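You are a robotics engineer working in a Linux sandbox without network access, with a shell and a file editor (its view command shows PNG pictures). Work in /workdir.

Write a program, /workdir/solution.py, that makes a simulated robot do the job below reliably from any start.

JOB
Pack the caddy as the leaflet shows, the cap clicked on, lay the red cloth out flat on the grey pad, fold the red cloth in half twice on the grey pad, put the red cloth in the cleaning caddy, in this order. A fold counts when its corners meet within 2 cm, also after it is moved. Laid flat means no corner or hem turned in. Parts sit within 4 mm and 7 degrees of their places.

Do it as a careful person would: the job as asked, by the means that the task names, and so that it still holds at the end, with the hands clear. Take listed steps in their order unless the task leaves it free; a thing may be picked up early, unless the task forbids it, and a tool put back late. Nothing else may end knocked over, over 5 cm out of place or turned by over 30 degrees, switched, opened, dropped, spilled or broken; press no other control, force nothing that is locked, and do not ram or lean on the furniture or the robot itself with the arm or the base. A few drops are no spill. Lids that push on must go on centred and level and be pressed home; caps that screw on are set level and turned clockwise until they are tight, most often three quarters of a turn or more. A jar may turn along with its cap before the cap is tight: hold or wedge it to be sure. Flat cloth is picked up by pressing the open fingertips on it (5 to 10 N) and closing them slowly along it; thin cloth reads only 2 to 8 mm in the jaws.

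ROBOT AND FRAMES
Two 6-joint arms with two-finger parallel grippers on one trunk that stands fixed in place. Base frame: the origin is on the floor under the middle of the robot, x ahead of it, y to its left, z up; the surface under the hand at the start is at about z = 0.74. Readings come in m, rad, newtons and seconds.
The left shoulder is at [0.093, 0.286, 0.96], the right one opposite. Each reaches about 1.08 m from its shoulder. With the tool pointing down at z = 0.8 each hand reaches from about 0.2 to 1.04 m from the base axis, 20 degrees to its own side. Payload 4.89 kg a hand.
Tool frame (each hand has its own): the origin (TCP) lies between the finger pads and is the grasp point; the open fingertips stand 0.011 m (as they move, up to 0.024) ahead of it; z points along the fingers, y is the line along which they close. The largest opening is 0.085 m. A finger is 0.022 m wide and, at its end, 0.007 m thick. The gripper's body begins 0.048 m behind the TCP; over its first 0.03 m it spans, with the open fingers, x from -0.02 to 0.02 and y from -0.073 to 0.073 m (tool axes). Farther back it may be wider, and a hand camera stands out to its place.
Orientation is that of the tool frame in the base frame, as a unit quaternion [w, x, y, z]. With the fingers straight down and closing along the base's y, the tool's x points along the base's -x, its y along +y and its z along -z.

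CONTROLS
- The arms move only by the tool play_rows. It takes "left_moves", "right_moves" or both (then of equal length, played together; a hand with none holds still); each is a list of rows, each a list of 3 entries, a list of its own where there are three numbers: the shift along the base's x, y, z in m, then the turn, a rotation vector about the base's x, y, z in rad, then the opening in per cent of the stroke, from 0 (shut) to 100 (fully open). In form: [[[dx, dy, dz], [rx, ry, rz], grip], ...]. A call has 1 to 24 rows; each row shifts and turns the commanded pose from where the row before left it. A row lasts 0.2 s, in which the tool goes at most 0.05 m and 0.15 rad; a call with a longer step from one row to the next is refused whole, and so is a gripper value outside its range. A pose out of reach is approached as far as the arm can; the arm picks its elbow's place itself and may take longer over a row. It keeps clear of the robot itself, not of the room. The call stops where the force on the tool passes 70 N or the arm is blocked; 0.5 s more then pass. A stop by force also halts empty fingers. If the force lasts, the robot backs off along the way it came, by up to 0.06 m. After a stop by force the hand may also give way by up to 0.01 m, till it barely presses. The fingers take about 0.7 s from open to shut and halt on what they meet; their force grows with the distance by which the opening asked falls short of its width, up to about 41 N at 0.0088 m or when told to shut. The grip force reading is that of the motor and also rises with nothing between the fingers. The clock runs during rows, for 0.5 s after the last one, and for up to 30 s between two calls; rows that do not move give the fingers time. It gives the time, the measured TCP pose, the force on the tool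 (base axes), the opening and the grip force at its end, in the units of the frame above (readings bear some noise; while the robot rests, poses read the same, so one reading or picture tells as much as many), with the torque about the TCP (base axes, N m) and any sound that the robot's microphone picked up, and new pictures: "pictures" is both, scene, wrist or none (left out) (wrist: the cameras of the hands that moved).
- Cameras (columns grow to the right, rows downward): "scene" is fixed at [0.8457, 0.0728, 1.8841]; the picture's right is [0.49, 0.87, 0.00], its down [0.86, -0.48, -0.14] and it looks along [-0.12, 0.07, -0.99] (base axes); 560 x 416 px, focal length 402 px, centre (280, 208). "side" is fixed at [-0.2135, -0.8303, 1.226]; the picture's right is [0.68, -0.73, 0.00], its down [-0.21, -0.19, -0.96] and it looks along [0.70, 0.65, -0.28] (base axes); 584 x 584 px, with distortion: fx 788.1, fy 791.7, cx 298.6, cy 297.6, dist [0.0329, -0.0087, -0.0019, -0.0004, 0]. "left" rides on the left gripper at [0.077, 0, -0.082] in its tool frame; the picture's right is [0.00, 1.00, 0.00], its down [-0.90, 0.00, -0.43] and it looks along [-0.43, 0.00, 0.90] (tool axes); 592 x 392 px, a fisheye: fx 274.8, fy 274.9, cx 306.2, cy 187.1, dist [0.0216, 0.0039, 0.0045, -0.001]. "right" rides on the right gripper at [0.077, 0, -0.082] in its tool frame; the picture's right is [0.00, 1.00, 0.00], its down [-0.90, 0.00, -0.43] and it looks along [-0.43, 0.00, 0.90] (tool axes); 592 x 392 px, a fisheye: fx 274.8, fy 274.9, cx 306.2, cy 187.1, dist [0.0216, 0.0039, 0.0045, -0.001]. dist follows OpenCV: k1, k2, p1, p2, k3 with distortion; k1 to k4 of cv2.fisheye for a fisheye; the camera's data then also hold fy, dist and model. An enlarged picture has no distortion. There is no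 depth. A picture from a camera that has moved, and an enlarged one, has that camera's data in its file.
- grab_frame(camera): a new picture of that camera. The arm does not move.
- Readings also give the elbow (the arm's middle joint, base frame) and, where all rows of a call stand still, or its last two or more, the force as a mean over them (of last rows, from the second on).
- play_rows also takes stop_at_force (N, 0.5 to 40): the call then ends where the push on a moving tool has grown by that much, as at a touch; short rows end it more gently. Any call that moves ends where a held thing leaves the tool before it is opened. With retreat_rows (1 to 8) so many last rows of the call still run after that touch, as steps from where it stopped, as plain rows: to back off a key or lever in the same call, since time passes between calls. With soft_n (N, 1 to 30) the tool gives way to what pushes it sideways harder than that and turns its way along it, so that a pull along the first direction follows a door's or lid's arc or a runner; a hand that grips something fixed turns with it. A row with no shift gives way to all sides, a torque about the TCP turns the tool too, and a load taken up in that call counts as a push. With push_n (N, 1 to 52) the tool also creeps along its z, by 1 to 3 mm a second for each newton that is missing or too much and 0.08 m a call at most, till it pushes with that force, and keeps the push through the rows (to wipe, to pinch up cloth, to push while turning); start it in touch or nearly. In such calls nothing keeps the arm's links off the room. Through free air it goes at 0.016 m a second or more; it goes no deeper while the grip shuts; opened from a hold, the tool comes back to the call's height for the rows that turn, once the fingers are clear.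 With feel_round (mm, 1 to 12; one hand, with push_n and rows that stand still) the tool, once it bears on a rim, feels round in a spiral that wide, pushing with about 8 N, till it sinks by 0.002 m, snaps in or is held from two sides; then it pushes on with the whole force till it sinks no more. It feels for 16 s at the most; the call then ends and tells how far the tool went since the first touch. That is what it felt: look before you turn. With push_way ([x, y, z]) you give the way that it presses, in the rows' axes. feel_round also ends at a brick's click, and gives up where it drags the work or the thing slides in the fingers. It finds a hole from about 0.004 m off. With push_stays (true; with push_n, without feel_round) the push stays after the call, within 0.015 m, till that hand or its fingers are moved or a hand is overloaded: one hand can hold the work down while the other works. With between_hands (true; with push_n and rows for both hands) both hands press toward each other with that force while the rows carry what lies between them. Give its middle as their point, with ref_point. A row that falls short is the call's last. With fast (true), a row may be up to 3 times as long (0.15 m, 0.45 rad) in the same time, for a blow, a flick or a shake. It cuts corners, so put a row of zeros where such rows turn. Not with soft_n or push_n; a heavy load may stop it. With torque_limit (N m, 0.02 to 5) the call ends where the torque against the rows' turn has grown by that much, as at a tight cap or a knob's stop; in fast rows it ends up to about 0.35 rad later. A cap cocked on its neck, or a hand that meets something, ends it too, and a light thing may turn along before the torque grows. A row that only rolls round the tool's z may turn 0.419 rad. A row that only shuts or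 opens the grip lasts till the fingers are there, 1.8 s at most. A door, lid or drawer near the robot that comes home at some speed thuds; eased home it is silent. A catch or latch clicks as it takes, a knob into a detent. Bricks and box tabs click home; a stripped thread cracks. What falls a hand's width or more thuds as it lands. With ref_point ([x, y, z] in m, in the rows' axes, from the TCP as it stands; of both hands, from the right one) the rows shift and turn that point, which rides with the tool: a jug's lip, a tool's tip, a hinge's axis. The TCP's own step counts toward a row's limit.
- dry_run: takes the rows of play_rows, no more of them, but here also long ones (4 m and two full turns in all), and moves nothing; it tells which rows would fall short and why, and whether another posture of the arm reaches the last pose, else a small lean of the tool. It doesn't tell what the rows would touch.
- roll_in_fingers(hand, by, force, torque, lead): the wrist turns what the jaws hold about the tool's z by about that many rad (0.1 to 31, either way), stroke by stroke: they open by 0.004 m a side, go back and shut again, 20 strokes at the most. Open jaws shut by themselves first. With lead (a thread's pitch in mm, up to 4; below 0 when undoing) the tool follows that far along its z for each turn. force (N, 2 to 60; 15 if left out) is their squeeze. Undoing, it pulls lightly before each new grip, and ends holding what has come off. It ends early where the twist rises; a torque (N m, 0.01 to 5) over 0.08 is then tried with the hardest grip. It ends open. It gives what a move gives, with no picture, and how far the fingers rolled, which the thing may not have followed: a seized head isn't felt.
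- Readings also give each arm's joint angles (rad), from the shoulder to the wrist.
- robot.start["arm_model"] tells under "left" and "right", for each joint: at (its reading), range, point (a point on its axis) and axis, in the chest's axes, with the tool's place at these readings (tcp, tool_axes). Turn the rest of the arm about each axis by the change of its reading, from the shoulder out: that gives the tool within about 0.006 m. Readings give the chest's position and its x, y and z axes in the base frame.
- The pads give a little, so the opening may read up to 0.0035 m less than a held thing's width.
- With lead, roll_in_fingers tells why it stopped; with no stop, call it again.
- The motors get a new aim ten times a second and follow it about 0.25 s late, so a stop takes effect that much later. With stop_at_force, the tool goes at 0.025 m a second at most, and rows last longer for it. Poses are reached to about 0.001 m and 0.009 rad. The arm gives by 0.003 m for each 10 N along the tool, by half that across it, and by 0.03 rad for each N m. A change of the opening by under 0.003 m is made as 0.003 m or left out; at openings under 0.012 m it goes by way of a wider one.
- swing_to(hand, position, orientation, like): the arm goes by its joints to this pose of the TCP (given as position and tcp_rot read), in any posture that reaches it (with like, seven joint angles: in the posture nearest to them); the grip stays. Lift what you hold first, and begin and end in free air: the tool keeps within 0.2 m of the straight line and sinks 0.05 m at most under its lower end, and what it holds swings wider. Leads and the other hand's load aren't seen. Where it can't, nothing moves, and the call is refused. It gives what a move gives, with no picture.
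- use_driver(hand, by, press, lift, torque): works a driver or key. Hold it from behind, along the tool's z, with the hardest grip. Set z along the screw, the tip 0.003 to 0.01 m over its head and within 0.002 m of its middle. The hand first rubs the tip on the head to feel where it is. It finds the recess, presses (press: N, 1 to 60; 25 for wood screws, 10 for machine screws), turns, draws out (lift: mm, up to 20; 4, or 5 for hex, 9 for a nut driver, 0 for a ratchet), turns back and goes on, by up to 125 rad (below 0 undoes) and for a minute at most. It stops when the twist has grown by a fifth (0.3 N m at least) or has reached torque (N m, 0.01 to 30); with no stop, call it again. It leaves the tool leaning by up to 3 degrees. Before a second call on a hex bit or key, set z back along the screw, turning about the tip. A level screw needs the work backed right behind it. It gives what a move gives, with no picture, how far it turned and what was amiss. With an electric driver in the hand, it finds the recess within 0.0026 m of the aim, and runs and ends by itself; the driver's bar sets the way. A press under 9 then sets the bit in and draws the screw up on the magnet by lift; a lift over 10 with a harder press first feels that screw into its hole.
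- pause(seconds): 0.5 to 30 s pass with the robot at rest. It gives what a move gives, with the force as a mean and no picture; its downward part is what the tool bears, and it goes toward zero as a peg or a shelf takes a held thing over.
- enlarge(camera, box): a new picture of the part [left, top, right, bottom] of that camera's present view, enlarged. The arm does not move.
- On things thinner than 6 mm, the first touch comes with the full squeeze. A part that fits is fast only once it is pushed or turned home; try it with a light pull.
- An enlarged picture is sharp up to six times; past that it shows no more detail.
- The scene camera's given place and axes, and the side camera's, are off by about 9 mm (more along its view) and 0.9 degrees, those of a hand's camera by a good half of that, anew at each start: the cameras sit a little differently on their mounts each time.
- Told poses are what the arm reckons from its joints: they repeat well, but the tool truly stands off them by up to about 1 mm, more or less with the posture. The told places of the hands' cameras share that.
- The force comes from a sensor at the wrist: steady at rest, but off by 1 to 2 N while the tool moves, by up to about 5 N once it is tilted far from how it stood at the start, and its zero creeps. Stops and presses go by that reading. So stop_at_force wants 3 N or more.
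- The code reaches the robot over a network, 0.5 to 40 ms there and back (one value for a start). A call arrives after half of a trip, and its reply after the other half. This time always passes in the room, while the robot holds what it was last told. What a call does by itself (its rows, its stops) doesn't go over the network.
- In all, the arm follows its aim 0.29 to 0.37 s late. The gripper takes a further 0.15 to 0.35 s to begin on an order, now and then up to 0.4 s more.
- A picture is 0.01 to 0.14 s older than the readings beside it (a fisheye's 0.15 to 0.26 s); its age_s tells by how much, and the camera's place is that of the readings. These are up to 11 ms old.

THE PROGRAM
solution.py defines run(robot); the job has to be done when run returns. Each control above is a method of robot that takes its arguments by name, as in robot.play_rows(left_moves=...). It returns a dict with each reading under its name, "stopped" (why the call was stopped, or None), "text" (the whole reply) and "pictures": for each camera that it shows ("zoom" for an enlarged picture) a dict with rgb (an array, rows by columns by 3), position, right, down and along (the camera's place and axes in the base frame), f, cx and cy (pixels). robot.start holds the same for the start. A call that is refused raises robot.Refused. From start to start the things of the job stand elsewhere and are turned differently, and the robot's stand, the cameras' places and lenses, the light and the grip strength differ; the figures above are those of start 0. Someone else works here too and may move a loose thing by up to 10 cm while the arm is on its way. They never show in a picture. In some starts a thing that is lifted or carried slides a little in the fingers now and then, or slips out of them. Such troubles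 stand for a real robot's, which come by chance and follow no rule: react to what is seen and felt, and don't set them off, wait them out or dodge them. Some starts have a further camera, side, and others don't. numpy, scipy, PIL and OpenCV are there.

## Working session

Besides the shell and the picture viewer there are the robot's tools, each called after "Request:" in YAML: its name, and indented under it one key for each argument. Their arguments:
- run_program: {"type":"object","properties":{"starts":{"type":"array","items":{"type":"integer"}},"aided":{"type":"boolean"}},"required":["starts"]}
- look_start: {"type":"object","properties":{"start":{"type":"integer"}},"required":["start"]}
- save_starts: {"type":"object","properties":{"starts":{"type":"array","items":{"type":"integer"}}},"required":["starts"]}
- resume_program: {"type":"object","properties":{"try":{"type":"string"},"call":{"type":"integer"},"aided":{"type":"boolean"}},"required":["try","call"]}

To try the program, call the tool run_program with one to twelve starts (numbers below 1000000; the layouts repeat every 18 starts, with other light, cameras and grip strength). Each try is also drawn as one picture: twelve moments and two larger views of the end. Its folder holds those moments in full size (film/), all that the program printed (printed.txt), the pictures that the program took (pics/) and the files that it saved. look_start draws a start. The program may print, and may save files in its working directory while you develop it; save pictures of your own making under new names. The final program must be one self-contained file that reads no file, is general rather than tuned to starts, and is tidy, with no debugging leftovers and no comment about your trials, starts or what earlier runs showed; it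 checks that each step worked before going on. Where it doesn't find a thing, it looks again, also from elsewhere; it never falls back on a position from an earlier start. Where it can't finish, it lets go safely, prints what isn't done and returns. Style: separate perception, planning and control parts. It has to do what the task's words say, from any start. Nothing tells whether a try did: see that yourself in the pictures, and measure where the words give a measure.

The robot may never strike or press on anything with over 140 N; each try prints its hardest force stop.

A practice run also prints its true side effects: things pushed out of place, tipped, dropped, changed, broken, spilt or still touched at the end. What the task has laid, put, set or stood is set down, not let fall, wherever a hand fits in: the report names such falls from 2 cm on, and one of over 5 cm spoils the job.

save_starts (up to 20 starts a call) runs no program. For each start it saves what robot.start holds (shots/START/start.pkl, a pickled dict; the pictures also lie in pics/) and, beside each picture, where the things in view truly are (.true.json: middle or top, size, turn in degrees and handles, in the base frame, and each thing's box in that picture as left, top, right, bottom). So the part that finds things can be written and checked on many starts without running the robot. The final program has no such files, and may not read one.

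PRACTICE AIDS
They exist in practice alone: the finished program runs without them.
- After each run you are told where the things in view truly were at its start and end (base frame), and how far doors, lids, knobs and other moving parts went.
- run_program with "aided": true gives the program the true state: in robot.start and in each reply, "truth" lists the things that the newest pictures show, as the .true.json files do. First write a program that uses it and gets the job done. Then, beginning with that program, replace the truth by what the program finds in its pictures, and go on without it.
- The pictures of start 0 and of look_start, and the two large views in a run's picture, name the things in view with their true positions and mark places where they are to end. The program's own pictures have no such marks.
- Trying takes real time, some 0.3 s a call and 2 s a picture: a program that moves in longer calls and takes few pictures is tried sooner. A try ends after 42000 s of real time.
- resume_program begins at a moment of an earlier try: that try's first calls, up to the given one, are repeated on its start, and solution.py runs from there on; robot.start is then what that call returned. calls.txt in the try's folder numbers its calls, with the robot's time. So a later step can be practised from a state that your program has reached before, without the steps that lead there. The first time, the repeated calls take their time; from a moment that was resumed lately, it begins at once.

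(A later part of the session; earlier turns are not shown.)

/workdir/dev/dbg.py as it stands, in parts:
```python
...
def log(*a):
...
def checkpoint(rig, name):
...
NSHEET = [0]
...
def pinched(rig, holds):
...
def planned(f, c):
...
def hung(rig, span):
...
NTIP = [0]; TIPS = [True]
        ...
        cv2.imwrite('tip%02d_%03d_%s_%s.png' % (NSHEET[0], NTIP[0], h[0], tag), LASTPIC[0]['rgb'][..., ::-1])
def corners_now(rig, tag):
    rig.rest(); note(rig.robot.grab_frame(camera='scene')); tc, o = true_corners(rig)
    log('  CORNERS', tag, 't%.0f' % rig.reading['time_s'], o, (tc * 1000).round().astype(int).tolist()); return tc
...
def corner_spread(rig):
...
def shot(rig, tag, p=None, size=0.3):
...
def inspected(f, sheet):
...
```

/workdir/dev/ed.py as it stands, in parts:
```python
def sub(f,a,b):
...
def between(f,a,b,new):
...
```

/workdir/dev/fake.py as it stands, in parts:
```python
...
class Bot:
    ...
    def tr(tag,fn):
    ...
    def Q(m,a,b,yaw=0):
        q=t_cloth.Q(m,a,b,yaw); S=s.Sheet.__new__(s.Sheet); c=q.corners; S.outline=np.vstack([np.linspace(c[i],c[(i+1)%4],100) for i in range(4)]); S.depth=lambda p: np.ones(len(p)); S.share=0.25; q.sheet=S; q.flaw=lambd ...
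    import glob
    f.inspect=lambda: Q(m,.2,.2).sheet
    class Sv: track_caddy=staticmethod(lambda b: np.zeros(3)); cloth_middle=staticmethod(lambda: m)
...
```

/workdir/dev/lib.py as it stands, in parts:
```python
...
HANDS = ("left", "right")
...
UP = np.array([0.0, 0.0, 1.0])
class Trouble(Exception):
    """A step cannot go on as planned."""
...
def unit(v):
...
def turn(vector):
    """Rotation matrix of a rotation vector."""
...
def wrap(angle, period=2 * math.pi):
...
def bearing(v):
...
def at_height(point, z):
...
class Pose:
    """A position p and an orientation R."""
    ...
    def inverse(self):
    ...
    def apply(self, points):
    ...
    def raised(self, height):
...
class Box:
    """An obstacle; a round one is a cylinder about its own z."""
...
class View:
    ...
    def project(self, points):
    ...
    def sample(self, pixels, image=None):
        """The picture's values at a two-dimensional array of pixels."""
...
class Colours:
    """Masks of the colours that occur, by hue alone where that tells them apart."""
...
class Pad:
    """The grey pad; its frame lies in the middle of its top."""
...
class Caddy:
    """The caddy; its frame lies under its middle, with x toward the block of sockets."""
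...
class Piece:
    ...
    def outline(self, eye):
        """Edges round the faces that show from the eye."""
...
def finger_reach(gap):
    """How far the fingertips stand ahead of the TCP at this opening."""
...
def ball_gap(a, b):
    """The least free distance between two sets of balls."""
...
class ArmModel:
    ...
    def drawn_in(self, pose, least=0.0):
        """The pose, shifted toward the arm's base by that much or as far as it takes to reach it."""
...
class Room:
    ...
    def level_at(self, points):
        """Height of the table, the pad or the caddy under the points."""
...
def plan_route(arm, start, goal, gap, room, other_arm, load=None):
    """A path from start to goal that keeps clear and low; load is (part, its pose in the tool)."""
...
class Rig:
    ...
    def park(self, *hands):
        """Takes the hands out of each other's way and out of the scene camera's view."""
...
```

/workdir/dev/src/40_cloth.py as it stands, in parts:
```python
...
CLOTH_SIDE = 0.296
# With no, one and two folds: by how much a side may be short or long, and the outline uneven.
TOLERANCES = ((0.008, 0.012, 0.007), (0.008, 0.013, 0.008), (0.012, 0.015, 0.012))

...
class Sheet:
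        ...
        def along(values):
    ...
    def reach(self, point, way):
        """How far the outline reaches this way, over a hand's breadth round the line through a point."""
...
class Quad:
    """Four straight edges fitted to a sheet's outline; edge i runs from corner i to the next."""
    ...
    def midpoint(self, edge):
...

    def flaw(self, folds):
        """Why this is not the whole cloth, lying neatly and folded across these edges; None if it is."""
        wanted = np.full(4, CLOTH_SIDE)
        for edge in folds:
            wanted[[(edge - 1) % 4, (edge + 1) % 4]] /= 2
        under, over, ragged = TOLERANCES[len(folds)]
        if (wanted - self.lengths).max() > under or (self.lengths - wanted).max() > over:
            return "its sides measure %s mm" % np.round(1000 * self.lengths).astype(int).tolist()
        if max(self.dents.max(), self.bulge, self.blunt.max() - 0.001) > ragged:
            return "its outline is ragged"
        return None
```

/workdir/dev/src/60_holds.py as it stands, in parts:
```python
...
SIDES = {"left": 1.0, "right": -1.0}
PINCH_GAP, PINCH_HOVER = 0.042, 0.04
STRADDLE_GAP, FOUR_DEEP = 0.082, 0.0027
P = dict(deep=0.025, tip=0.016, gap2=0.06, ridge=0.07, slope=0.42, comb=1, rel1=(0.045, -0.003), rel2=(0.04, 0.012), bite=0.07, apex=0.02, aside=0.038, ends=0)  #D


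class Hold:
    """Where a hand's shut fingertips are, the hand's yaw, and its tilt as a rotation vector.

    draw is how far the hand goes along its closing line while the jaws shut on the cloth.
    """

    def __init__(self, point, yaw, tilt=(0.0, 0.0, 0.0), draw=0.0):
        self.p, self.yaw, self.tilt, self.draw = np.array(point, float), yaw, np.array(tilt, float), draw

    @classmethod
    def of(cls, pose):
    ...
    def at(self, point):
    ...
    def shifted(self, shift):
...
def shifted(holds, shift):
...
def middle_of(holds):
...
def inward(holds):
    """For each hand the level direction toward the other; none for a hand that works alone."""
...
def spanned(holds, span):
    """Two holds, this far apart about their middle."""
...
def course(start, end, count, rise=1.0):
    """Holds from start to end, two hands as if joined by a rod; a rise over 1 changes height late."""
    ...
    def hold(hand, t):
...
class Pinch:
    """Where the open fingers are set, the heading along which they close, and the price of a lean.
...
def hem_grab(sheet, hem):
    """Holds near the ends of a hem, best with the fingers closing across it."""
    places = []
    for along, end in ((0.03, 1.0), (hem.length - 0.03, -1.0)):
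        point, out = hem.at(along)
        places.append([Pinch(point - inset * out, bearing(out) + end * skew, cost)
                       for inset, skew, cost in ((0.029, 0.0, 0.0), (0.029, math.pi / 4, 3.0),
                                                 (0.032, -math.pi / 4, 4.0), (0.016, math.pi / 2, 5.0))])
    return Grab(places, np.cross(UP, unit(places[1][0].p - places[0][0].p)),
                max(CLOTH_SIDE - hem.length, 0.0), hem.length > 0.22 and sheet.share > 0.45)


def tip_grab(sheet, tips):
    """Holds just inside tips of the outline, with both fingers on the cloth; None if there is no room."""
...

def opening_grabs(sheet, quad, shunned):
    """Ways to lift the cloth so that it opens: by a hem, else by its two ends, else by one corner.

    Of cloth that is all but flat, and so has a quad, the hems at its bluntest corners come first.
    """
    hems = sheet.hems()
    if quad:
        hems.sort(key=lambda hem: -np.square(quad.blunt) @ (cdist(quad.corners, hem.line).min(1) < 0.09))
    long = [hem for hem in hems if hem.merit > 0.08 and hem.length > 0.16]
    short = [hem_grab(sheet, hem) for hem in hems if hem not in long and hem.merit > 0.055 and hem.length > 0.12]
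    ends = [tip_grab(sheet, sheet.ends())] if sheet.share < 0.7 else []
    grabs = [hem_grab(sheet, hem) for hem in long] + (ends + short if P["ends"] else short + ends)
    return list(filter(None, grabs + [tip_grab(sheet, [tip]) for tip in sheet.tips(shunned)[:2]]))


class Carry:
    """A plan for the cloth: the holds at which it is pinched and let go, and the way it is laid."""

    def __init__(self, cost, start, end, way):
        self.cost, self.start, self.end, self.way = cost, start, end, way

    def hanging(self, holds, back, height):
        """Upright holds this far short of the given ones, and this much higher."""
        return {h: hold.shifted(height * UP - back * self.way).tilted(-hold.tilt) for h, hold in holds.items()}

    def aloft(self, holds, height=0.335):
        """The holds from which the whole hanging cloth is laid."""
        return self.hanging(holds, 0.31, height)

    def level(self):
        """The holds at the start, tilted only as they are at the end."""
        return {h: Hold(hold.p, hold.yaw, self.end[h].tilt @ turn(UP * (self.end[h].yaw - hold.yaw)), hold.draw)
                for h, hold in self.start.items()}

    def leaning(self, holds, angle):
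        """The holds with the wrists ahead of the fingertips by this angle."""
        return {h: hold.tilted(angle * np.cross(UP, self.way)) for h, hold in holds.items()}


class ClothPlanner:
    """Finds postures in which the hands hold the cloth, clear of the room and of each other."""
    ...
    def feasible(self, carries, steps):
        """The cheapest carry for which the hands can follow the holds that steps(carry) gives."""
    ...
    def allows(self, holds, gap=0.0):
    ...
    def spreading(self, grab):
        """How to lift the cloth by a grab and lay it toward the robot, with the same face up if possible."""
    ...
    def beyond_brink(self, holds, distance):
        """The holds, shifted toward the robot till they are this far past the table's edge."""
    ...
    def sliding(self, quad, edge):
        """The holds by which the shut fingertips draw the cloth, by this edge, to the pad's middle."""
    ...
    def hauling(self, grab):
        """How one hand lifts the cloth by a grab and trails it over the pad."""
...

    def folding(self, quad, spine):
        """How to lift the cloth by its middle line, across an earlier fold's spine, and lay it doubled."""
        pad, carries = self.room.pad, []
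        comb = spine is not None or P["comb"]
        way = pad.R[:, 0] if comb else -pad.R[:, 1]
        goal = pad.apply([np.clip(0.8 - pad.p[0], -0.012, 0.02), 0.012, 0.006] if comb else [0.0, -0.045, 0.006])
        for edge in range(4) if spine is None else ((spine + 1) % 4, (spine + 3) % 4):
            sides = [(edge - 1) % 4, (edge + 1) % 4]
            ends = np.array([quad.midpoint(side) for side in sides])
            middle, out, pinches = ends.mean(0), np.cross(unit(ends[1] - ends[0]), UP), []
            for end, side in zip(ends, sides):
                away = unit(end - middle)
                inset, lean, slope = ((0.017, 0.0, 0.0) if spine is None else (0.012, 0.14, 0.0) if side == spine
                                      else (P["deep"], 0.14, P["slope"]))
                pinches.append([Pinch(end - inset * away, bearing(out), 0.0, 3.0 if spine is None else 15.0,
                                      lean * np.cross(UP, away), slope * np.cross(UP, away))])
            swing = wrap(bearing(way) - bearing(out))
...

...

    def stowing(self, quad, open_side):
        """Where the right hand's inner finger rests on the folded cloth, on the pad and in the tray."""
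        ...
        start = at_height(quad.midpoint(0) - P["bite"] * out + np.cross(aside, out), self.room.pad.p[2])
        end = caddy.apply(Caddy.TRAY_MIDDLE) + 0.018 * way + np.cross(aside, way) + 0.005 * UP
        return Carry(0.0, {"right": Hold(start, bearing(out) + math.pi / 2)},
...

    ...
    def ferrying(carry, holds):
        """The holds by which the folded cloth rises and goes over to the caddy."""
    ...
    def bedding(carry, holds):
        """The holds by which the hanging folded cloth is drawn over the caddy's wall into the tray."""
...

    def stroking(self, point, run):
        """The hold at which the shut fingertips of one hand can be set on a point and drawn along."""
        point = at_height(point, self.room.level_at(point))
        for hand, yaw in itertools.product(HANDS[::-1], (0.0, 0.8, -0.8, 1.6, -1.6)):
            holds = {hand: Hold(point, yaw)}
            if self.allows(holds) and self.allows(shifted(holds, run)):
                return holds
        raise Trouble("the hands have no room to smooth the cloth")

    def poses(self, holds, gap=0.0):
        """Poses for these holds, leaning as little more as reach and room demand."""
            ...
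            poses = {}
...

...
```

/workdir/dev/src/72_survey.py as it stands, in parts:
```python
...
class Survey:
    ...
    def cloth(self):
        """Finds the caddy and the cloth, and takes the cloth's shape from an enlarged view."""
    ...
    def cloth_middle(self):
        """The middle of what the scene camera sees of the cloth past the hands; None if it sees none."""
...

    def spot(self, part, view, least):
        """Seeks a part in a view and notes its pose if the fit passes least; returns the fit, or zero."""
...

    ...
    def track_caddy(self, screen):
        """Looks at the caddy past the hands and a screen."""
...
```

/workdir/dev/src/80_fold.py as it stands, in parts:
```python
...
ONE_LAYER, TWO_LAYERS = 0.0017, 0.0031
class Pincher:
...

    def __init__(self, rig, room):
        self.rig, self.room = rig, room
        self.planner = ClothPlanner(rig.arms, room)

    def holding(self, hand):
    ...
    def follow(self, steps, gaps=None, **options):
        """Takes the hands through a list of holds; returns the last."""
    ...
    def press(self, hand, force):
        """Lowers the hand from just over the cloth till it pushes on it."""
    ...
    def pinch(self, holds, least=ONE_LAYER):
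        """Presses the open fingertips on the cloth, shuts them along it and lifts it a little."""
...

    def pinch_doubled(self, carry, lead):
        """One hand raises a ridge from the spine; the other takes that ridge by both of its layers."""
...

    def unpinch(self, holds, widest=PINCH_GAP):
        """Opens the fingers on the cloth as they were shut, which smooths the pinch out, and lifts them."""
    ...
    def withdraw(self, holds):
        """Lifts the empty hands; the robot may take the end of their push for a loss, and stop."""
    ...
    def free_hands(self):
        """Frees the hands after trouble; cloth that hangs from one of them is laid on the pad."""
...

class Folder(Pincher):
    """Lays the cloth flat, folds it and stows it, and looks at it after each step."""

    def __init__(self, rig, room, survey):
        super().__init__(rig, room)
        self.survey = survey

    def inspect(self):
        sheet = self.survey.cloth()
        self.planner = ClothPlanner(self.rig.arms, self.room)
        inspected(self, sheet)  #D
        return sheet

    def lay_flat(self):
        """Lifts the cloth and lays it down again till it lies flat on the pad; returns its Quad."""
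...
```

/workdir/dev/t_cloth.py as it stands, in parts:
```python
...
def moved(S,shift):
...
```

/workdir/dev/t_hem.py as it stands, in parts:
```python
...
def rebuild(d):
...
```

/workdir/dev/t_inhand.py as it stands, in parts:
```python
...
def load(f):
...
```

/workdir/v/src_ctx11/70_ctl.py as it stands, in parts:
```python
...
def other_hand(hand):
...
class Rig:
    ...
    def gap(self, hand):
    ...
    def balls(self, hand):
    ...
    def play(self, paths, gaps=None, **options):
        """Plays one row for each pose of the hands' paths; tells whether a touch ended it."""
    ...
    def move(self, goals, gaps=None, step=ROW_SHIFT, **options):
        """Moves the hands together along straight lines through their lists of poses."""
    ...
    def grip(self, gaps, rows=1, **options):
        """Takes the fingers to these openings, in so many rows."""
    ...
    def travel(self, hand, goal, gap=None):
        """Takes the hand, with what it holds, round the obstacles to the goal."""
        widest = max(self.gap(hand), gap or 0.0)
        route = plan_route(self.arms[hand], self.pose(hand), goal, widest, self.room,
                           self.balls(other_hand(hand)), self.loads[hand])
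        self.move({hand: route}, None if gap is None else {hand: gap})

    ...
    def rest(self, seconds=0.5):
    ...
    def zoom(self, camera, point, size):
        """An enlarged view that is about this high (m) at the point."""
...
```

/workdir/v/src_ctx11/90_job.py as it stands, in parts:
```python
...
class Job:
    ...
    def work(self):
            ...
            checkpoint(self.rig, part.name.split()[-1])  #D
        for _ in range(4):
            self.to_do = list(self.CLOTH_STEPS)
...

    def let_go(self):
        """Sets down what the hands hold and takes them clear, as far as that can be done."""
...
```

```bash
cd /workdir/dev; cat > /tmp/p4.py <<'EOF'
from ed import *
H='60_holds.py'; F='80_fold.py'
between(H,'P = dict(','\n\nclass Hold:','P = dict(rel1=(0.045, -0.003), rel2=(0.04, 0.012), bite=0.07, aside=0.038)  #D\n')
sub(H,'hem.length > 0.22 and sheet.share > 0.45','hem.length > 0.22 and sheet.share > 0.38')
between(H,'def opening_grabs(','class Carry:','''class Opener:
    """Chooses by what to lift the cloth so that it opens, from how it lies and what the last lifts gave.

    Hems that face the favoured way come first; a corner that is known to lie on top comes before all.
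    """

    def __init__(self, favoured=np.zeros(3), corner=None):
        self.favoured, self.corner = favoured, corner
        self.shunned, self.best, self.stalls = None, 0.0, 0

    def promise(self, hem, quad):
        """Of cloth that is all but flat, and so has a quad, the hems at its bluntest corners promise most."""
        if quad:
            return np.square(quad.blunt) @ (cdist(quad.corners, hem.line).min(1) < 0.09)
        return hem.merit + 0.07 * hem.at(hem.length / 2)[1] @ self.favoured

    def grabs(self, sheet, quad):
        """By a hem, else by the cloth's two ends, else by one corner; in another order once it stalls."""
        self.stalls = self.stalls + 1 if sheet.share < self.best + 0.03 else 0
        self.best = max(self.best - 0.03, sheet.share)
        hems = sorted(sheet.hems(), key=lambda hem: -self.promise(hem, quad))
        long = [hem for hem in hems if hem.merit > 0.08 and hem.length > 0.16]
        short = [hem for hem in hems if hem not in long and hem.merit > 0.055 and hem.length > 0.12]
        tips = sheet.tips(self.shunned)
        grabs = [tip_grab(sheet, [tip]) for tip in tips
                 if self.corner is not None and np.linalg.norm(tip - self.corner) < 0.05]
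        grabs += [hem_grab(sheet, hem) for hem in long + short]
        grabs += [tip_grab(sheet, sheet.ends())] if sheet.share < 0.7 else []
        grabs = list(filter(None, grabs + [tip_grab(sheet, [tip]) for tip in tips[:2]]))
        patience = 5 if long and long[0].length > 0.26 and not quad else 2
        first = max(self.stalls - patience, 0) % max(len(grabs), 1)
        return grabs[first:] + grabs[:first]

    def note(self, holds, doubled):
        """Takes in where the hands have laid the cloth down, and which of them held it doubled."""
        self.corner, self.favoured = None, np.zeros(3)
        if len(holds) == 1:
            self.shunned, self.best, self.stalls = middle_of(holds), 0.0, 0
        elif len(doubled) == 1:
            self.favoured = inward(holds)[doubled[0]]


''')
between(H,'    def folding(self, quad, spine):','    def stowing(','''    def folding(self, quad, doubled):
        """How to lift the cloth by its middle line and lay it folded, its spine away from the robot.

        Cloth that is doubled already has its spine at edge 0, and is folded across that.
        """
        pad, carries = self.room.pad, []
        way, goal = pad.R[:, 0], pad.apply([np.clip(0.8 - pad.p[0], -0.012, 0.02), 0.012, 0.006])
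        for edge in (1, 3) if doubled else range(4):
            sides = [(edge - 1) % 4, (edge + 1) % 4]
            ends = np.array([quad.midpoint(side) for side in sides])
            middle, out, pinches = ends.mean(0), np.cross(unit(ends[1] - ends[0]), UP), []
            for end, side in zip(ends, sides):
                away = unit(end - middle)
                inset, lean, slope = ((0.017, 0.0, 0.0) if not doubled else
                                      (0.012, 0.14, 0.0) if side == 0 else (0.025, 0.14, 0.42))
                pinches.append([Pinch(end - inset * away, bearing(out), 0.0, 15.0 if doubled else 3.0,
                                      lean * np.cross(UP, away), slope * np.cross(UP, away))])
            swing = wrap(bearing(way) - bearing(out))
            if abs(swing) < 2.0:
                R = turn(UP * swing)
                for order in (1, -1):
                    carries += self.carries(dict(zip(HANDS, pinches[::order])), Pose(goal - R @ middle, R),
                                            way, abs(swing))
        return self.feasible(carries, lambda c: self.doubling(c, c.level())
                             + [shifted(c.leaning(c.end, 0.5), 0.05 * way)])

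    def doubling(self, carry, holds):
        """The holds by which the pinched middle line rises, goes back and draws its flaps over the table's edge."""
        up, end = shifted(carry.level(), 0.165 * UP), carry.leaning(carry.end, 0.5)
        back = shifted(self.beyond_brink(carry.end, 0.06), 0.16 * UP)
        low = shifted(back, -0.125 * UP)
        over = carry.leaning(shifted(low, 0.14 * carry.way - 0.012 * UP), 0.5)
        return (course(holds, up, 8) + course(up, back, 14) + course(back, low, 7)
                + course(low, over, 10) + course(over, end, 9))

''')
sub(H,'+ 0.018 * way + np.cross(aside, way) + 0.005 * UP','+ 0.027 * way + 0.8 * np.cross(aside, way) + 0.005 * UP')
between(H,'    def stroking(','    def poses(','''    def stroking(self, point, run):
        """The hold at which the right hand's shut fingertips can be set on a point and drawn along."""
        point, ahead = at_height(point, self.room.level_at(point)), self.room.caddy.R[:, 0]
        for lean, yaw in itertools.product((0.0, 0.2, 0.4), (0.0, 0.6, -0.6)):
            holds = {"right": Hold(point, bearing(ahead) + yaw, lean * np.cross(ahead, UP))}
            if self.allows(holds) and self.allows(shifted(holds, run)):
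                return holds
        raise Trouble("the hand has no room to smooth the cloth")

''')
sub('40_cloth.py','TOLERANCES = ((0.008, 0.012, 0.007), (0.008, 0.013, 0.008), (0.012, 0.015, 0.012))','TOLERANCES = ((0.008, 0.012, 0.008), (0.008, 0.008, 0.008), (0.012, 0.01, 0.01))')
between('40_cloth.py','    def flaw(self, folds):',None,'''    def flaw(self, folds):
        """Why this is not the whole cloth, lying neatly with so many folds and a spine at edge 0; None if it is."""
        wanted = CLOTH_SIDE / np.array([1 + (folds > 1), 1 + (folds > 0)] * 2)
        under, over, ragged = TOLERANCES[folds]
        if (wanted - self.lengths).max() > under or (self.lengths - wanted).max() > over:
            return "its sides measure %s mm" % np.round(1000 * self.lengths).astype(int).tolist()
        if max(self.dents.max(), self.bulge, self.blunt.max() - 0.003) > ragged:
            return "its outline is ragged"
        return None
''')
sub('70_ctl.py','''        route = plan_route(self.arms[hand], self.pose(hand), goal, widest, self.room,
                           self.balls(other_hand(hand)), self.loads[hand])
''','''        other = self.balls(other_hand(hand))
        if ball_gap(self.arms[hand].balls(goal, self.gap(hand) if gap is None else gap), other) < -0.008:
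            raise Trouble("the hands are in each other's way")
        route = plan_route(self.arms[hand], self.pose(hand), goal, widest, self.room, other, self.loads[hand])
''')
sub('72_survey.py','''    def spot(self, part, view, least):''','''    def hollow_under(self, hand):
        """Tells whether the hand's camera sees no cloth just under the middle between its open fingertips."""
        tool = self.rig.pose(hand)
        tips = tool.apply([0.0, 0.0, finger_reach(self.rig.gap(hand))])
        down, across = np.meshgrid(np.arange(0.004, 0.0125, 0.001), np.arange(-0.008, 0.0085, 0.001))
        view = self.rig.zoom(hand, tips, 0.14)
        patch = Colours(view.sample(view.project(tips - down[..., None] * UP + across[..., None] * tool.R[:, 1])))
        log("  hollow under", (patch.pink & (patch.level > 15)).mean()); keep_shot(hand + "_ridge")  #D
        return (patch.pink & (patch.level > 15)).mean() < 0.3

    def spot(self, part, view, least):''')
between(F,'    def pinch_doubled(','    def unpinch(','')
between(F,'class Folder(Pincher):',None,'''class Spreader(Pincher):
    """Lays the cloth flat on the pad."""

    def __init__(self, rig, room, survey):
        super().__init__(rig, room, survey)
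        self.opener, self.lifts_left = Opener(), 50

    def lay_flat(self):
        """Lifts the cloth and lays it down again till it lies flat on the pad; returns its Quad."""
        pad = self.room.pad
        while self.lifts_left:
            self.lifts_left -= 1
            sheet = self.inspect()
            quad = Quad(sheet) if sheet.share > 0.9 else None
            try:
                if not quad or quad.flaw(0):
                    if not any(map(self.open_out, self.opener.grabs(sheet, quad))):
                        raise Trouble("the hands cannot reach the cloth")
                elif np.abs(pad.inverse().apply(quad.corners)[:, :2]).max() > Pad.SIDE / 2 - 0.002:
                    self.slide(quad, int(np.argmax(np.array(quad.outs) @ (pad.p - quad.middle))))
                else:
                    return quad
            except Trouble as trouble:
                log("TROUBLE", trouble)  #D
                print("Trying again, as %s." % trouble)
                self.free_hands()
        raise Trouble("the cloth does not lie flat")

    def open_out(self, grab):
        """Lifts the cloth by a grab and lays it down again; tells whether the hands could reach it."""
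        alone = len(grab.places) == 1
        carry = self.planner.hauling(grab) if alone else self.planner.spreading(grab)
        if carry is None:
            return False
        planned(self, carry)  #D
        holds = self.pinch(carry.start)
        if alone:
            holds = self.carry(self.planner.trailing(holds))
            self.opener.note(holds, [])
            self.unpinch(holds)
        else:
            span = self.stretch(carry, holds)
            self.opener.note(carry.end, [hand for hand in HANDS if self.rig.gap(hand) > TWO_LAYERS + 0.0004])
            self.lay_out(grab, carry, span)
        return True

    def stretch(self, carry, holds):
        """Takes the pinched cloth aloft and draws it taut; returns how far apart the hands then are."""
        rig = self.rig
        span = min(np.linalg.norm(holds["left"].p - holds["right"].p) - 0.002, 0.26)
        holds = self.carry(course(holds, carry.aloft(spanned(carry.end, span)), 20, 0.5))
        if not 0.22 < span < 0.25:
            rig.rest()
            apart = course(holds, spanned(holds, 0.42), int((0.42 - span) / 0.005))
            self.carry([holds] + list(itertools.takewhile(self.planner.allows, apart)), stop_at_force=3.0)
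            span = np.linalg.norm(Hold.of(rig.pose("left")).p - Hold.of(rig.pose("right")).p) - 0.003
        hung(rig, span)  #D
        return span

    def lay_out(self, grab, carry, span):
        """Trails the hanging cloth over the pad and lets it go: a bundle well inside, a sheet past the edge."""
        end = shifted(spanned(carry.end, span), max(span / 2 - 0.15, 0.0) * self.room.pad.R[:, 1])
        hang = 0.252 + min(grab.unseen / 3, 0.06)
        high, touching, trailing = carry.aloft(end), carry.aloft(end, hang), carry.hanging(end, 0.2, hang - 0.035)
        low = self.carry(course(high, touching, 4) + course(touching, trailing, 7)
                         + course(trailing, shifted(end, 0.012 * UP), 13))
        middle = self.survey.cloth_middle()
        behind = 0.0 if middle is None else (middle_of(low) - middle) @ carry.way
        log("  extent %.3f" % behind, grab.drape)  #D
        if grab.drape and behind > 0.105:
            self.unpinch(self.carry(course(low, self.planner.beyond_brink(end, 0.035), 7)))
            self.slide(Quad(self.inspect()), 0)
        elif behind < 0.05:
            back = shifted(end, -0.08 * carry.way)
            self.unpinch(self.carry(course(low, shifted(back, 0.03 * UP), 6) + [back]))
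        else:
            self.unpinch(self.carry(course(low, end, 2)))

    def slide(self, quad, edge):
        """Draws the cloth by this edge to the pad's middle, under the shut fingertips."""
        rig, steps = self.rig, self.planner.sliding(quad, edge)
        for hand, pose in self.planner.poses(shifted(steps[0], PINCH_HOVER * UP)).items():
            rig.travel(hand, pose, 0.0)
        self.follow(course(shifted(steps[0], PINCH_HOVER * UP), shifted(steps[0], 0.005 * UP), 3))
        for hand in HANDS:
            self.press(hand, 4.0)
        depth = {h: (Hold.of(rig.pose(h)).p[2] - steps[0][h].p[2]) * UP for h in HANDS}
        steps = [{h: hold.shifted(depth[h]) for h, hold in holds.items()} for holds in steps]
        self.withdraw(self.follow(steps + steps[-1:]))


class Folder(Spreader):
    """Folds the flat cloth and stows it, and looks at it after each step."""

    def fold_once(self, quad):
        """Folds the flat cloth in half; returns its Quad."""
        carry = self.plan_fold(quad, False)
        self.opener = Opener(favoured=-carry.way)
        self.lay_folded(carry, self.pinch(carry.start), *P["rel1"])
        return self.check_fold(1)

    def fold_again(self, quad):
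        """Folds the doubled cloth in half; returns its Quad, and to which side of the spine its corners lie."""
        carry = self.plan_fold(quad, True)
        lead = max(HANDS, key=lambda hand: carry.start[hand].p @ quad.outs[0])
        self.lay_folded(carry, self.pinch_doubled(carry, lead), *P["rel2"])
        self.opener = Opener(corner=carry.end[other_hand(lead)].p - 0.12 * carry.way - 0.02 * inward(carry.end)[other_hand(lead)])
        return self.check_fold(2), -SIDES[lead]

    def plan_fold(self, quad, doubled):
        carry = self.planner.folding(quad, doubled)
        if carry is None:
            raise Trouble("the hands cannot reach the cloth's middle line")
        planned(self, carry)  #D
        return carry

    def pinch_doubled(self, carry, lead):
        """One hand raises a ridge from the spine; the other takes that ridge by both of its layers."""
        rig, holds, second = self.rig, carry.start, other_hand(lead)
        way = inward(holds)[lead]
        nip = holds[second].shifted(0.016 * UP).pose()
        rig.travel(second, rig.arms[second].drawn_in(nip.shifted(0.05 * UP + 0.04 * way)), 0.06)
        self.pinch({lead: holds[lead]}, TWO_LAYERS)
        for height, inset in ((0.07, 0.012), (0.083, 0.018), (0.096, 0.026)):
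            rig.move({lead: holds[lead].shifted(height * UP + inset * way).pose()}, step=0.008)
            rig.move({second: [nip.raised(0.04), nip]}, step=0.01)
            if self.survey.hollow_under(second):
                break
            rig.move({second: nip.shifted(0.04 * UP + 0.02 * way)}, step=0.01)
        else:
            raise Trouble("the doubled cloth does not rise in a ridge")
        rig.grip({second: 0.0})
        level = self.follow([shifted(carry.level(), 0.07 * UP)], step=0.008)
        pinched(rig, holds)  #D
        if min(map(rig.gap, holds)) < TWO_LAYERS - 0.0003:
            raise Trouble("the fingers did not catch both layers")
        return level

    def lay_folded(self, carry, holds, ahead, rise):
        """Lays the cloth down folded, and draws the fingers off its spine."""
        holds = self.carry(self.planner.doubling(carry, holds))
        shot(self.rig, "down", middle_of(holds) - 0.05 * carry.way)  #D
        self.rig.grip(dict.fromkeys(holds, 0.022))
        self.withdraw(self.follow(course(holds, shifted(holds, ahead * carry.way + rise * UP), 6), [0.022] * 6))

    def check_fold(self, folds):
        quad = Quad(self.inspect())
        log("FOLD", folds, quad.flaw(folds), corner_spread(self.rig)); checkpoint(self.rig, "fold%d" % folds)  #D
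        if quad.flaw(folds):
            raise Trouble("the fold is not neat: " + quad.flaw(folds))
        return quad

    def stow(self, quad, open_side):
        """Lays the folded cloth in the caddy's tray; its corners lie to the left (1) or right (-1) of its spine."""
        room, carry = self.room, self.planner.stowing(quad, open_side)
        holds = self.carry(self.planner.ferrying(carry, self.bunch(carry.start["right"])))
        shot(self.rig, "ferry", self.rig.pose("right").p - 0.08 * UP)  #D
        self.survey.track_caddy(Box(Pose(holds["right"].p - 0.08 * UP), (0.2, 0.2, 0.18), is_round=True))
        self.planner, self.opener = ClothPlanner(self.rig.arms, room), Opener()
        carry = self.planner.stowing(quad, open_side)
        self.carry(self.planner.bedding(carry, holds))
        shot(self.rig, "down", self.room.caddy.apply(Caddy.TRAY_MIDDLE))  #D
        self.unbunch(carry.way)
        self.check_stowed()
        self.even_out(carry.way, open_side)
        shot(self.rig, "even", self.room.caddy.apply(Caddy.TRAY_MIDDLE))  #D
        self.check_stowed()
        log("STOWED", corner_spread(self.rig)); checkpoint(self.rig, "stowed")  #D

    def bunch(self, hold):
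        """Straddles the folded cloth from its spine and shuts the fingers, so that all layers arch up in them."""
        rig, straddling = self.rig, functools.partial(self.planner.straddling, hold)
        wide = straddling(STRADDLE_GAP)
        rig.travel("right", wide.raised(PINCH_HOVER), STRADDLE_GAP)
        rig.move({"right": wide.raised(0.005)}, step=0.01, stop_at_force=5.0)
        self.press("right", 9.0)
        sunk, gaps = rig.pose("right").p[2] - wide.p[2], np.linspace(STRADDLE_GAP, 0.016, 17)[1:]
        rig.play({"right": [straddling(gap).raised(sunk - 0.0003) for gap in gaps]}, {"right": gaps})
        rig.play({"right": [straddling(0.009).raised(sunk)] * 8}, {"right": 0.0})
        pinched(rig, ["right"])  #D
        if rig.gap("right") < 2 * TWO_LAYERS:
            raise Trouble("the fingers did not catch all layers")
        return {"right": Hold.of(rig.pose("right"))}

    def unbunch(self, way):
        """Opens the fingers in the tray as they were shut, and presses down what is left of the arch."""
        self.press("right", 3.0)
        holds, parts = {"right": Hold.of(self.rig.pose("right"))}, np.arange(1, 13) / 12
        self.withdraw(self.follow([shifted(holds, 0.022 * t * way) for t in parts], 0.009 + 0.056 * parts))
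        self.stroke(holds["right"].p + 0.02 * way, -0.003 * way)

    def stroke(self, point, run):
        """Presses the shut fingertips lightly on the folded cloth and draws its top layer along."""
        holds = self.planner.stroking(point, run)
        over = shifted(holds, PINCH_HOVER * UP)
        self.rig.travel("right", self.planner.poses(over)["right"], 0.0)
        self.follow(course(over, shifted(holds, 0.008 * UP), 4))
        self.press("right", 3.0)
        holds = {"right": Hold.of(self.rig.pose("right"))}
        self.withdraw(self.follow(course(holds, shifted(holds, run), 6) + [shifted(holds, run)]))

    def even_out(self, way, open_side):
        """The top layer lags when the cloth is carried; strokes it from the spine till it shows at the hem."""
        quad = Quad(self.sheet)
        way = max(quad.outs, key=way.dot)
        side = open_side * np.cross(UP, way)
        corner = max(quad.corners, key=(side - way).dot)
        hem, point = corner - 0.03 * side, corner + 0.05 * way - 0.035 * side
        log("  EVEN start", corner_spread(self.rig))  #D
        for run in (0.018, 0.008, 0.008):
            self.stroke(point, -run * way)
            gained = self.inspect().reach(hem, -way) - quad.sheet.reach(hem, -way)
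            log("  EVEN gained %.1f" % (1000 * gained), corner_spread(self.rig))  #D
            if gained > 0.0025:
                break
        if 0.011 < gained < 0.03:
            self.stroke(point - 0.015 * way, (gained - 0.004) * way)

    def check_stowed(self):
        sheet = self.inspect()
        if np.abs(self.room.caddy.inverse().apply(sheet.outline) - Caddy.TRAY_MIDDLE)[:, :2].max() > 0.118:
            raise Trouble("the cloth does not lie inside the tray")
        if not 0.2 < sheet.share < 0.3 or Quad(sheet).blunt.max() > 0.024:
            raise Trouble("the cloth has come out of its folds")
''')
sub(F,'''    def __init__(self, rig, room):
        self.rig, self.room = rig, room
        self.planner = ClothPlanner(rig.arms, room)
''','''    def __init__(self, rig, room, survey):
        self.rig, self.room, self.survey = rig, room, survey
        self.planner = self.sheet = None

    def inspect(self):
        """Looks at the cloth and at what stands round it, with the hands out of the way."""
        self.sheet = self.survey.cloth()
        self.planner = ClothPlanner(self.rig.arms, self.room)
        inspected(self, self.sheet)  #D
        return self.sheet
''')
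between('90_job.py','        for _ in range(4):','    def let_go','''        for _ in range(7):
            self.to_do = list(self.CLOTH_STEPS)
            try:
                return self.see_to_cloth()
            except Trouble as trouble:
                print("Starting afresh with the cloth, as %s." % trouble)
                log("TROUBLE afresh", trouble)  #D
                self.folder.free_hands()
        raise Trouble("the cloth does not come out right")

    def see_to_cloth(self):
        quad = self.folder.lay_flat()
        checkpoint(self.rig, "flat")  #D
        self.to_do.pop(0)
        quad = self.folder.fold_once(quad)
        self.to_do.pop(0)
        quad, open_side = self.folder.fold_again(quad)
        self.to_do.pop(0)
        self.folder.stow(quad, open_side)
        self.to_do.pop(0)

''')
s=open('dbg.py').read()
s=s.replace('def corners_now(','''def keep_shot(tag):
    NTIP[0] += 1; cv2.imwrite('tip%02d_%03d_%s.png' % (NSHEET[0], NTIP[0], tag), LASTPIC[0]['rgb'][..., ::-1])
def corners_now(''')
open('dbg.py','w').write(s)
EOF
PYTHONPATH=. python3 /tmp/p4.py; cat var.py; python3 - <<'EOF'
import cv2,glob,numpy as np
for s in (1,3,8,9,10,12):
    f=glob.glob(f'/workdir/runs/031_start{s}/tip*open.png')[0]; im=cv2.imread(f)[...,::-1].astype(float); H,W=im.shape[:2]; k=H/140
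    for y0 in (0,):
        # tips are about 0.0057 short of the zoom's middle at this opening
        p=im[int(H/2-12*k):int(H/2-4*k),int(W/2-8*k):int(W/2+8*k)]
        l=np.log(p+2); pink=((l[...,0]-l[...,1]>0.17)&(l[...,2]-l[...,1]>-0.2))
        print(s,im.shape,round(pink.mean(),2),round((pink&(p.mean(-1)>15)).mean(),2),p.mean().round())
EOF
```

```text
"""var.py 'python dict of start -> variant' [limit]: writes v_.py"""
import sys,pickle,numpy as np
V=eval(sys.argv[1]); K={n:np.round(pickle.load(open(f'/workdir/shots/{n}/start.pkl','rb'))['pictures']['scene']['position'],4).tolist() for n in V}
open('/workdir/dev/v_.py','w').write('KEYS, VARIANTS, TIME_LIMIT = %r, %r, %s\n'%(K,V,sys.argv[2] if len(sys.argv)>2 else 1300))
1 (592, 592, 3) 0.17 0.03 12.0
3 (592, 592, 3) 0.11 0.02 13.0
8 (592, 592, 3) 0.33 0.22 20.0
9 (592, 592, 3) 0.02 0.0 19.0
10 (592, 592, 3) 0.74 0.74 33.0
12 (592, 592, 3) 0.14 0.0 2.0
```

```bash
cd /workdir/dev; python3 - <<'EOF'
from ed import *
sub('72_survey.py','np.arange(0.004, 0.0125, 0.001)','np.arange(0.008, 0.0165, 0.001)')
sub('72_survey.py','.mean() < 0.3','.mean() < 0.4')
s=open('fake.py').read()
s=s[:s.index("    f.inspect=lambda: Q(m,.2,.2).sheet")]+'''    cur=[Q(m,.2,.2)]; f.planner=s.ClothPlanner(rig.arms,r2); s.inspected=lambda *a:0
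    def cloth(): rig.park(); return cur[0].sheet
    hol=[0]
    def hollow(h): hol[0]+=1; return hol[0]%3==0
    class Sv: track_caddy=staticmethod(lambda b: None); cloth_middle=staticmethod(lambda: m+[np.random.choice([-0.13,0,0]),0,0]); hollow_under=staticmethod(hollow)
    Sv.cloth=staticmethod(cloth); f.survey=Sv; s.Quad=lambda sh: cur[0]
    if os.environ.get('SPREAD'):
      cur[0]=Q(m+[-0.09,0.02,0],.2,.296,0.05)
      for fn in ['027_start0/sheet01','027_start0/sheet03','027_start4/sheet01','027_start4/sheet03','027_start4/sheet05','027_start4/sheet08','026_start0/sheet05','031_start3/sheet08']:
        S=t_cloth.rebuild(pickle.load(open(f'/workdir/runs/{fn}.pkl','rb'))); S.__class__=s.Sheet; S=t_cloth.moved(S,(np.array(T['red cloth']['centre']) if fn.endswith('01') else m+[-0.05,0.05,0])-S.outline.mean(0))
        if fn.startswith('031'): f.opener=s.Opener(corner=S.outline.mean(0)+[-0.06,0.07,0])
        g=f.opener.grabs(S,None)
        out.append(tr(fn[8:]+str([len(x.places) for x in g]),lambda: out.append(next((i for i,x in enumerate(g) if f.open_out(x)),'NO WAY'))))
    cur[0]=Q(m,.148,.148)
    out.append(tr('f1',lambda: f.fold_once(Q(m,.296,.296))))
    for yaw in (0.02,-0.02): out.append(tr('f2',lambda: out.append(f.fold_again(Q(m+[-0.035,0,0],.148,.296,yaw))[1])))
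    for side in (1,-1):
      cur[0]=Q(r2.caddy.apply(s.Caddy.TRAY_MIDDLE)+[0.01*side,0.005,0],.15,.15,-0.15*side)
      out.append(tr('stow%d'%side,lambda: f.stow(Q(m+[-0.035,0,0],.148,.148,-0.2*side),side)))
    print(n,out)
'''
s=s.replace("S.share=0.25; q.sheet=S","S.share=0.25; S.reach=lambda *a: 0.0; q.blunt=np.zeros(4); q.sheet=S")
open('fake.py','w').write(s)
EOF
python3 var.py '{}' 6500; python3 build.py dbg.py v_.py; (SPREAD=1 python3 fake.py 0 5 > /tmp/f1.txt 2>&1 &); python3 fake.py 1 2 3 4 6 17 2>&1 | cut -c1-300; sleep 20; cat /tmp/f1.txt | cut -c1-600
```

```text
3160 lines
1 ['f1 39', 1.0, 'f2 57', 1.0, 'f2 57', 'stow1 71', 'stow-1 71']
2 ['f1 39', -1.0, 'f2 56', 1.0, 'f2 56', 'stow1 71', 'stow-1 72']
3 ['f1 39', -1.0, 'f2 57', 1.0, 'f2 56', 'stow1 71', 'stow-1 72']
4 ['f1 39', -1.0, 'f2 56', 1.0, 'f2 56', 'stow1 73', 'stow-1 73']
6 ['f1 39', 1.0, 'f2 57', 1.0, 'f2 57', 'stow1 72', 'stow-1 73']
17 ['f1 39', 1.0, 'f2 57', 1.0, 'f2 57', 'stow1 73', 'stow-1 73']
0 [0, 't0/sheet01[2, 2, 1, 1] 51', 0, 't0/sheet03[2, 1, 1] 50', 0, 't4/sheet01[2, 1, 1] 46', 0, 't4/sheet03[2, 1, 1, 2] 44', 0, 't4/sheet05[2, 2, 1, 1] 51', 0, 't4/sheet08[2, 2, 1, 1] 45', 0, 't0/sheet05[2, 2, 1, 1] 43', 0, 't3/sheet08[1, 1, 2, 2, 2, 1, 1] 26', 'f1 39', -1.0, 'f2 56', 1.0, 'f2 56', 'stow1 73', 'stow-1 73']
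5 [0, 't0/sheet01[2, 2, 1, 1] 52', 0, 't0/sheet03[2, 1, 1] 49', 0, 't4/sheet01[2, 1, 1] 46', 0, 't4/sheet03[2, 1, 1, 2] 43', 0, 't4/sheet05[2, 2, 1, 1] 50', 0, 't4/sheet08[2, 2, 1, 1] 69', 0, 't0/sheet05[2, 2, 1, 1] 43', 0, 't3/sheet08[1, 1, 2, 2, 2, 1, 1] 27', 'f1 39', 1.0, 'f2 57', 1.0, 'f2 57', 'stow1 72', 'stow-1 73']
```

```bash
cd /workdir/dev; ls; wc -l src/*.py; tail -5 ../solution.py; ls ../runs | tail -5
```

```text
b1.py
b2.py
b3.py
b_a.py
b_p.py
b_q.py
b_s.py
b_x1.py
build.py
c1.py
dbg.py
e1.py
e2.py
e3.py
e4.py
e5.py
e6.py
e7.py
e8.py
ed.py
f1.py
f2.py
fake.py
fakebody.py
grid.py
lib.py
mk.py
mont.py
see.sh
show.sh
src
t
t_bot.py
t_brush.py
t_cal.py
t_cloth.py
t_col.py
t_data.py
t_end.py
t_flat.py
t_folds.py
t_heap.py
t_heaps.py
t_held.py
t_hem.py
t_inhand.py
t_inhand2.py
t_lay.py
t_meas.py
t_parts.py
t_plan.py
t_prop.py
t_rake.py
t_sheet.py
tools.py
v_.py
var.py
x_cloth.py
    26 src/00_head.py
   114 src/10_geom.py
   189 src/20_camera.py
   137 src/25_edges.py
   181 src/30_fixtures.py
   257 src/35_parts.py
   186 src/40_cloth.py
   125 src/50_kin.py
   127 src/55_room.py
   173 src/57_grasps.py
   420 src/60_holds.py
   145 src/70_ctl.py
   278 src/72_survey.py
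   217 src/75_pack.py
   340 src/80_fold.py
    67 src/90_job.py
  2982 total
    log('START', n, cwd, key, P)
KEYS, VARIANTS, TIME_LIMIT = {}, {}, 1300


KEYS, VARIANTS, TIME_LIMIT = {}, {}, 6500
038_start9
039_start9
040_start9
041_start9
042_start9
```

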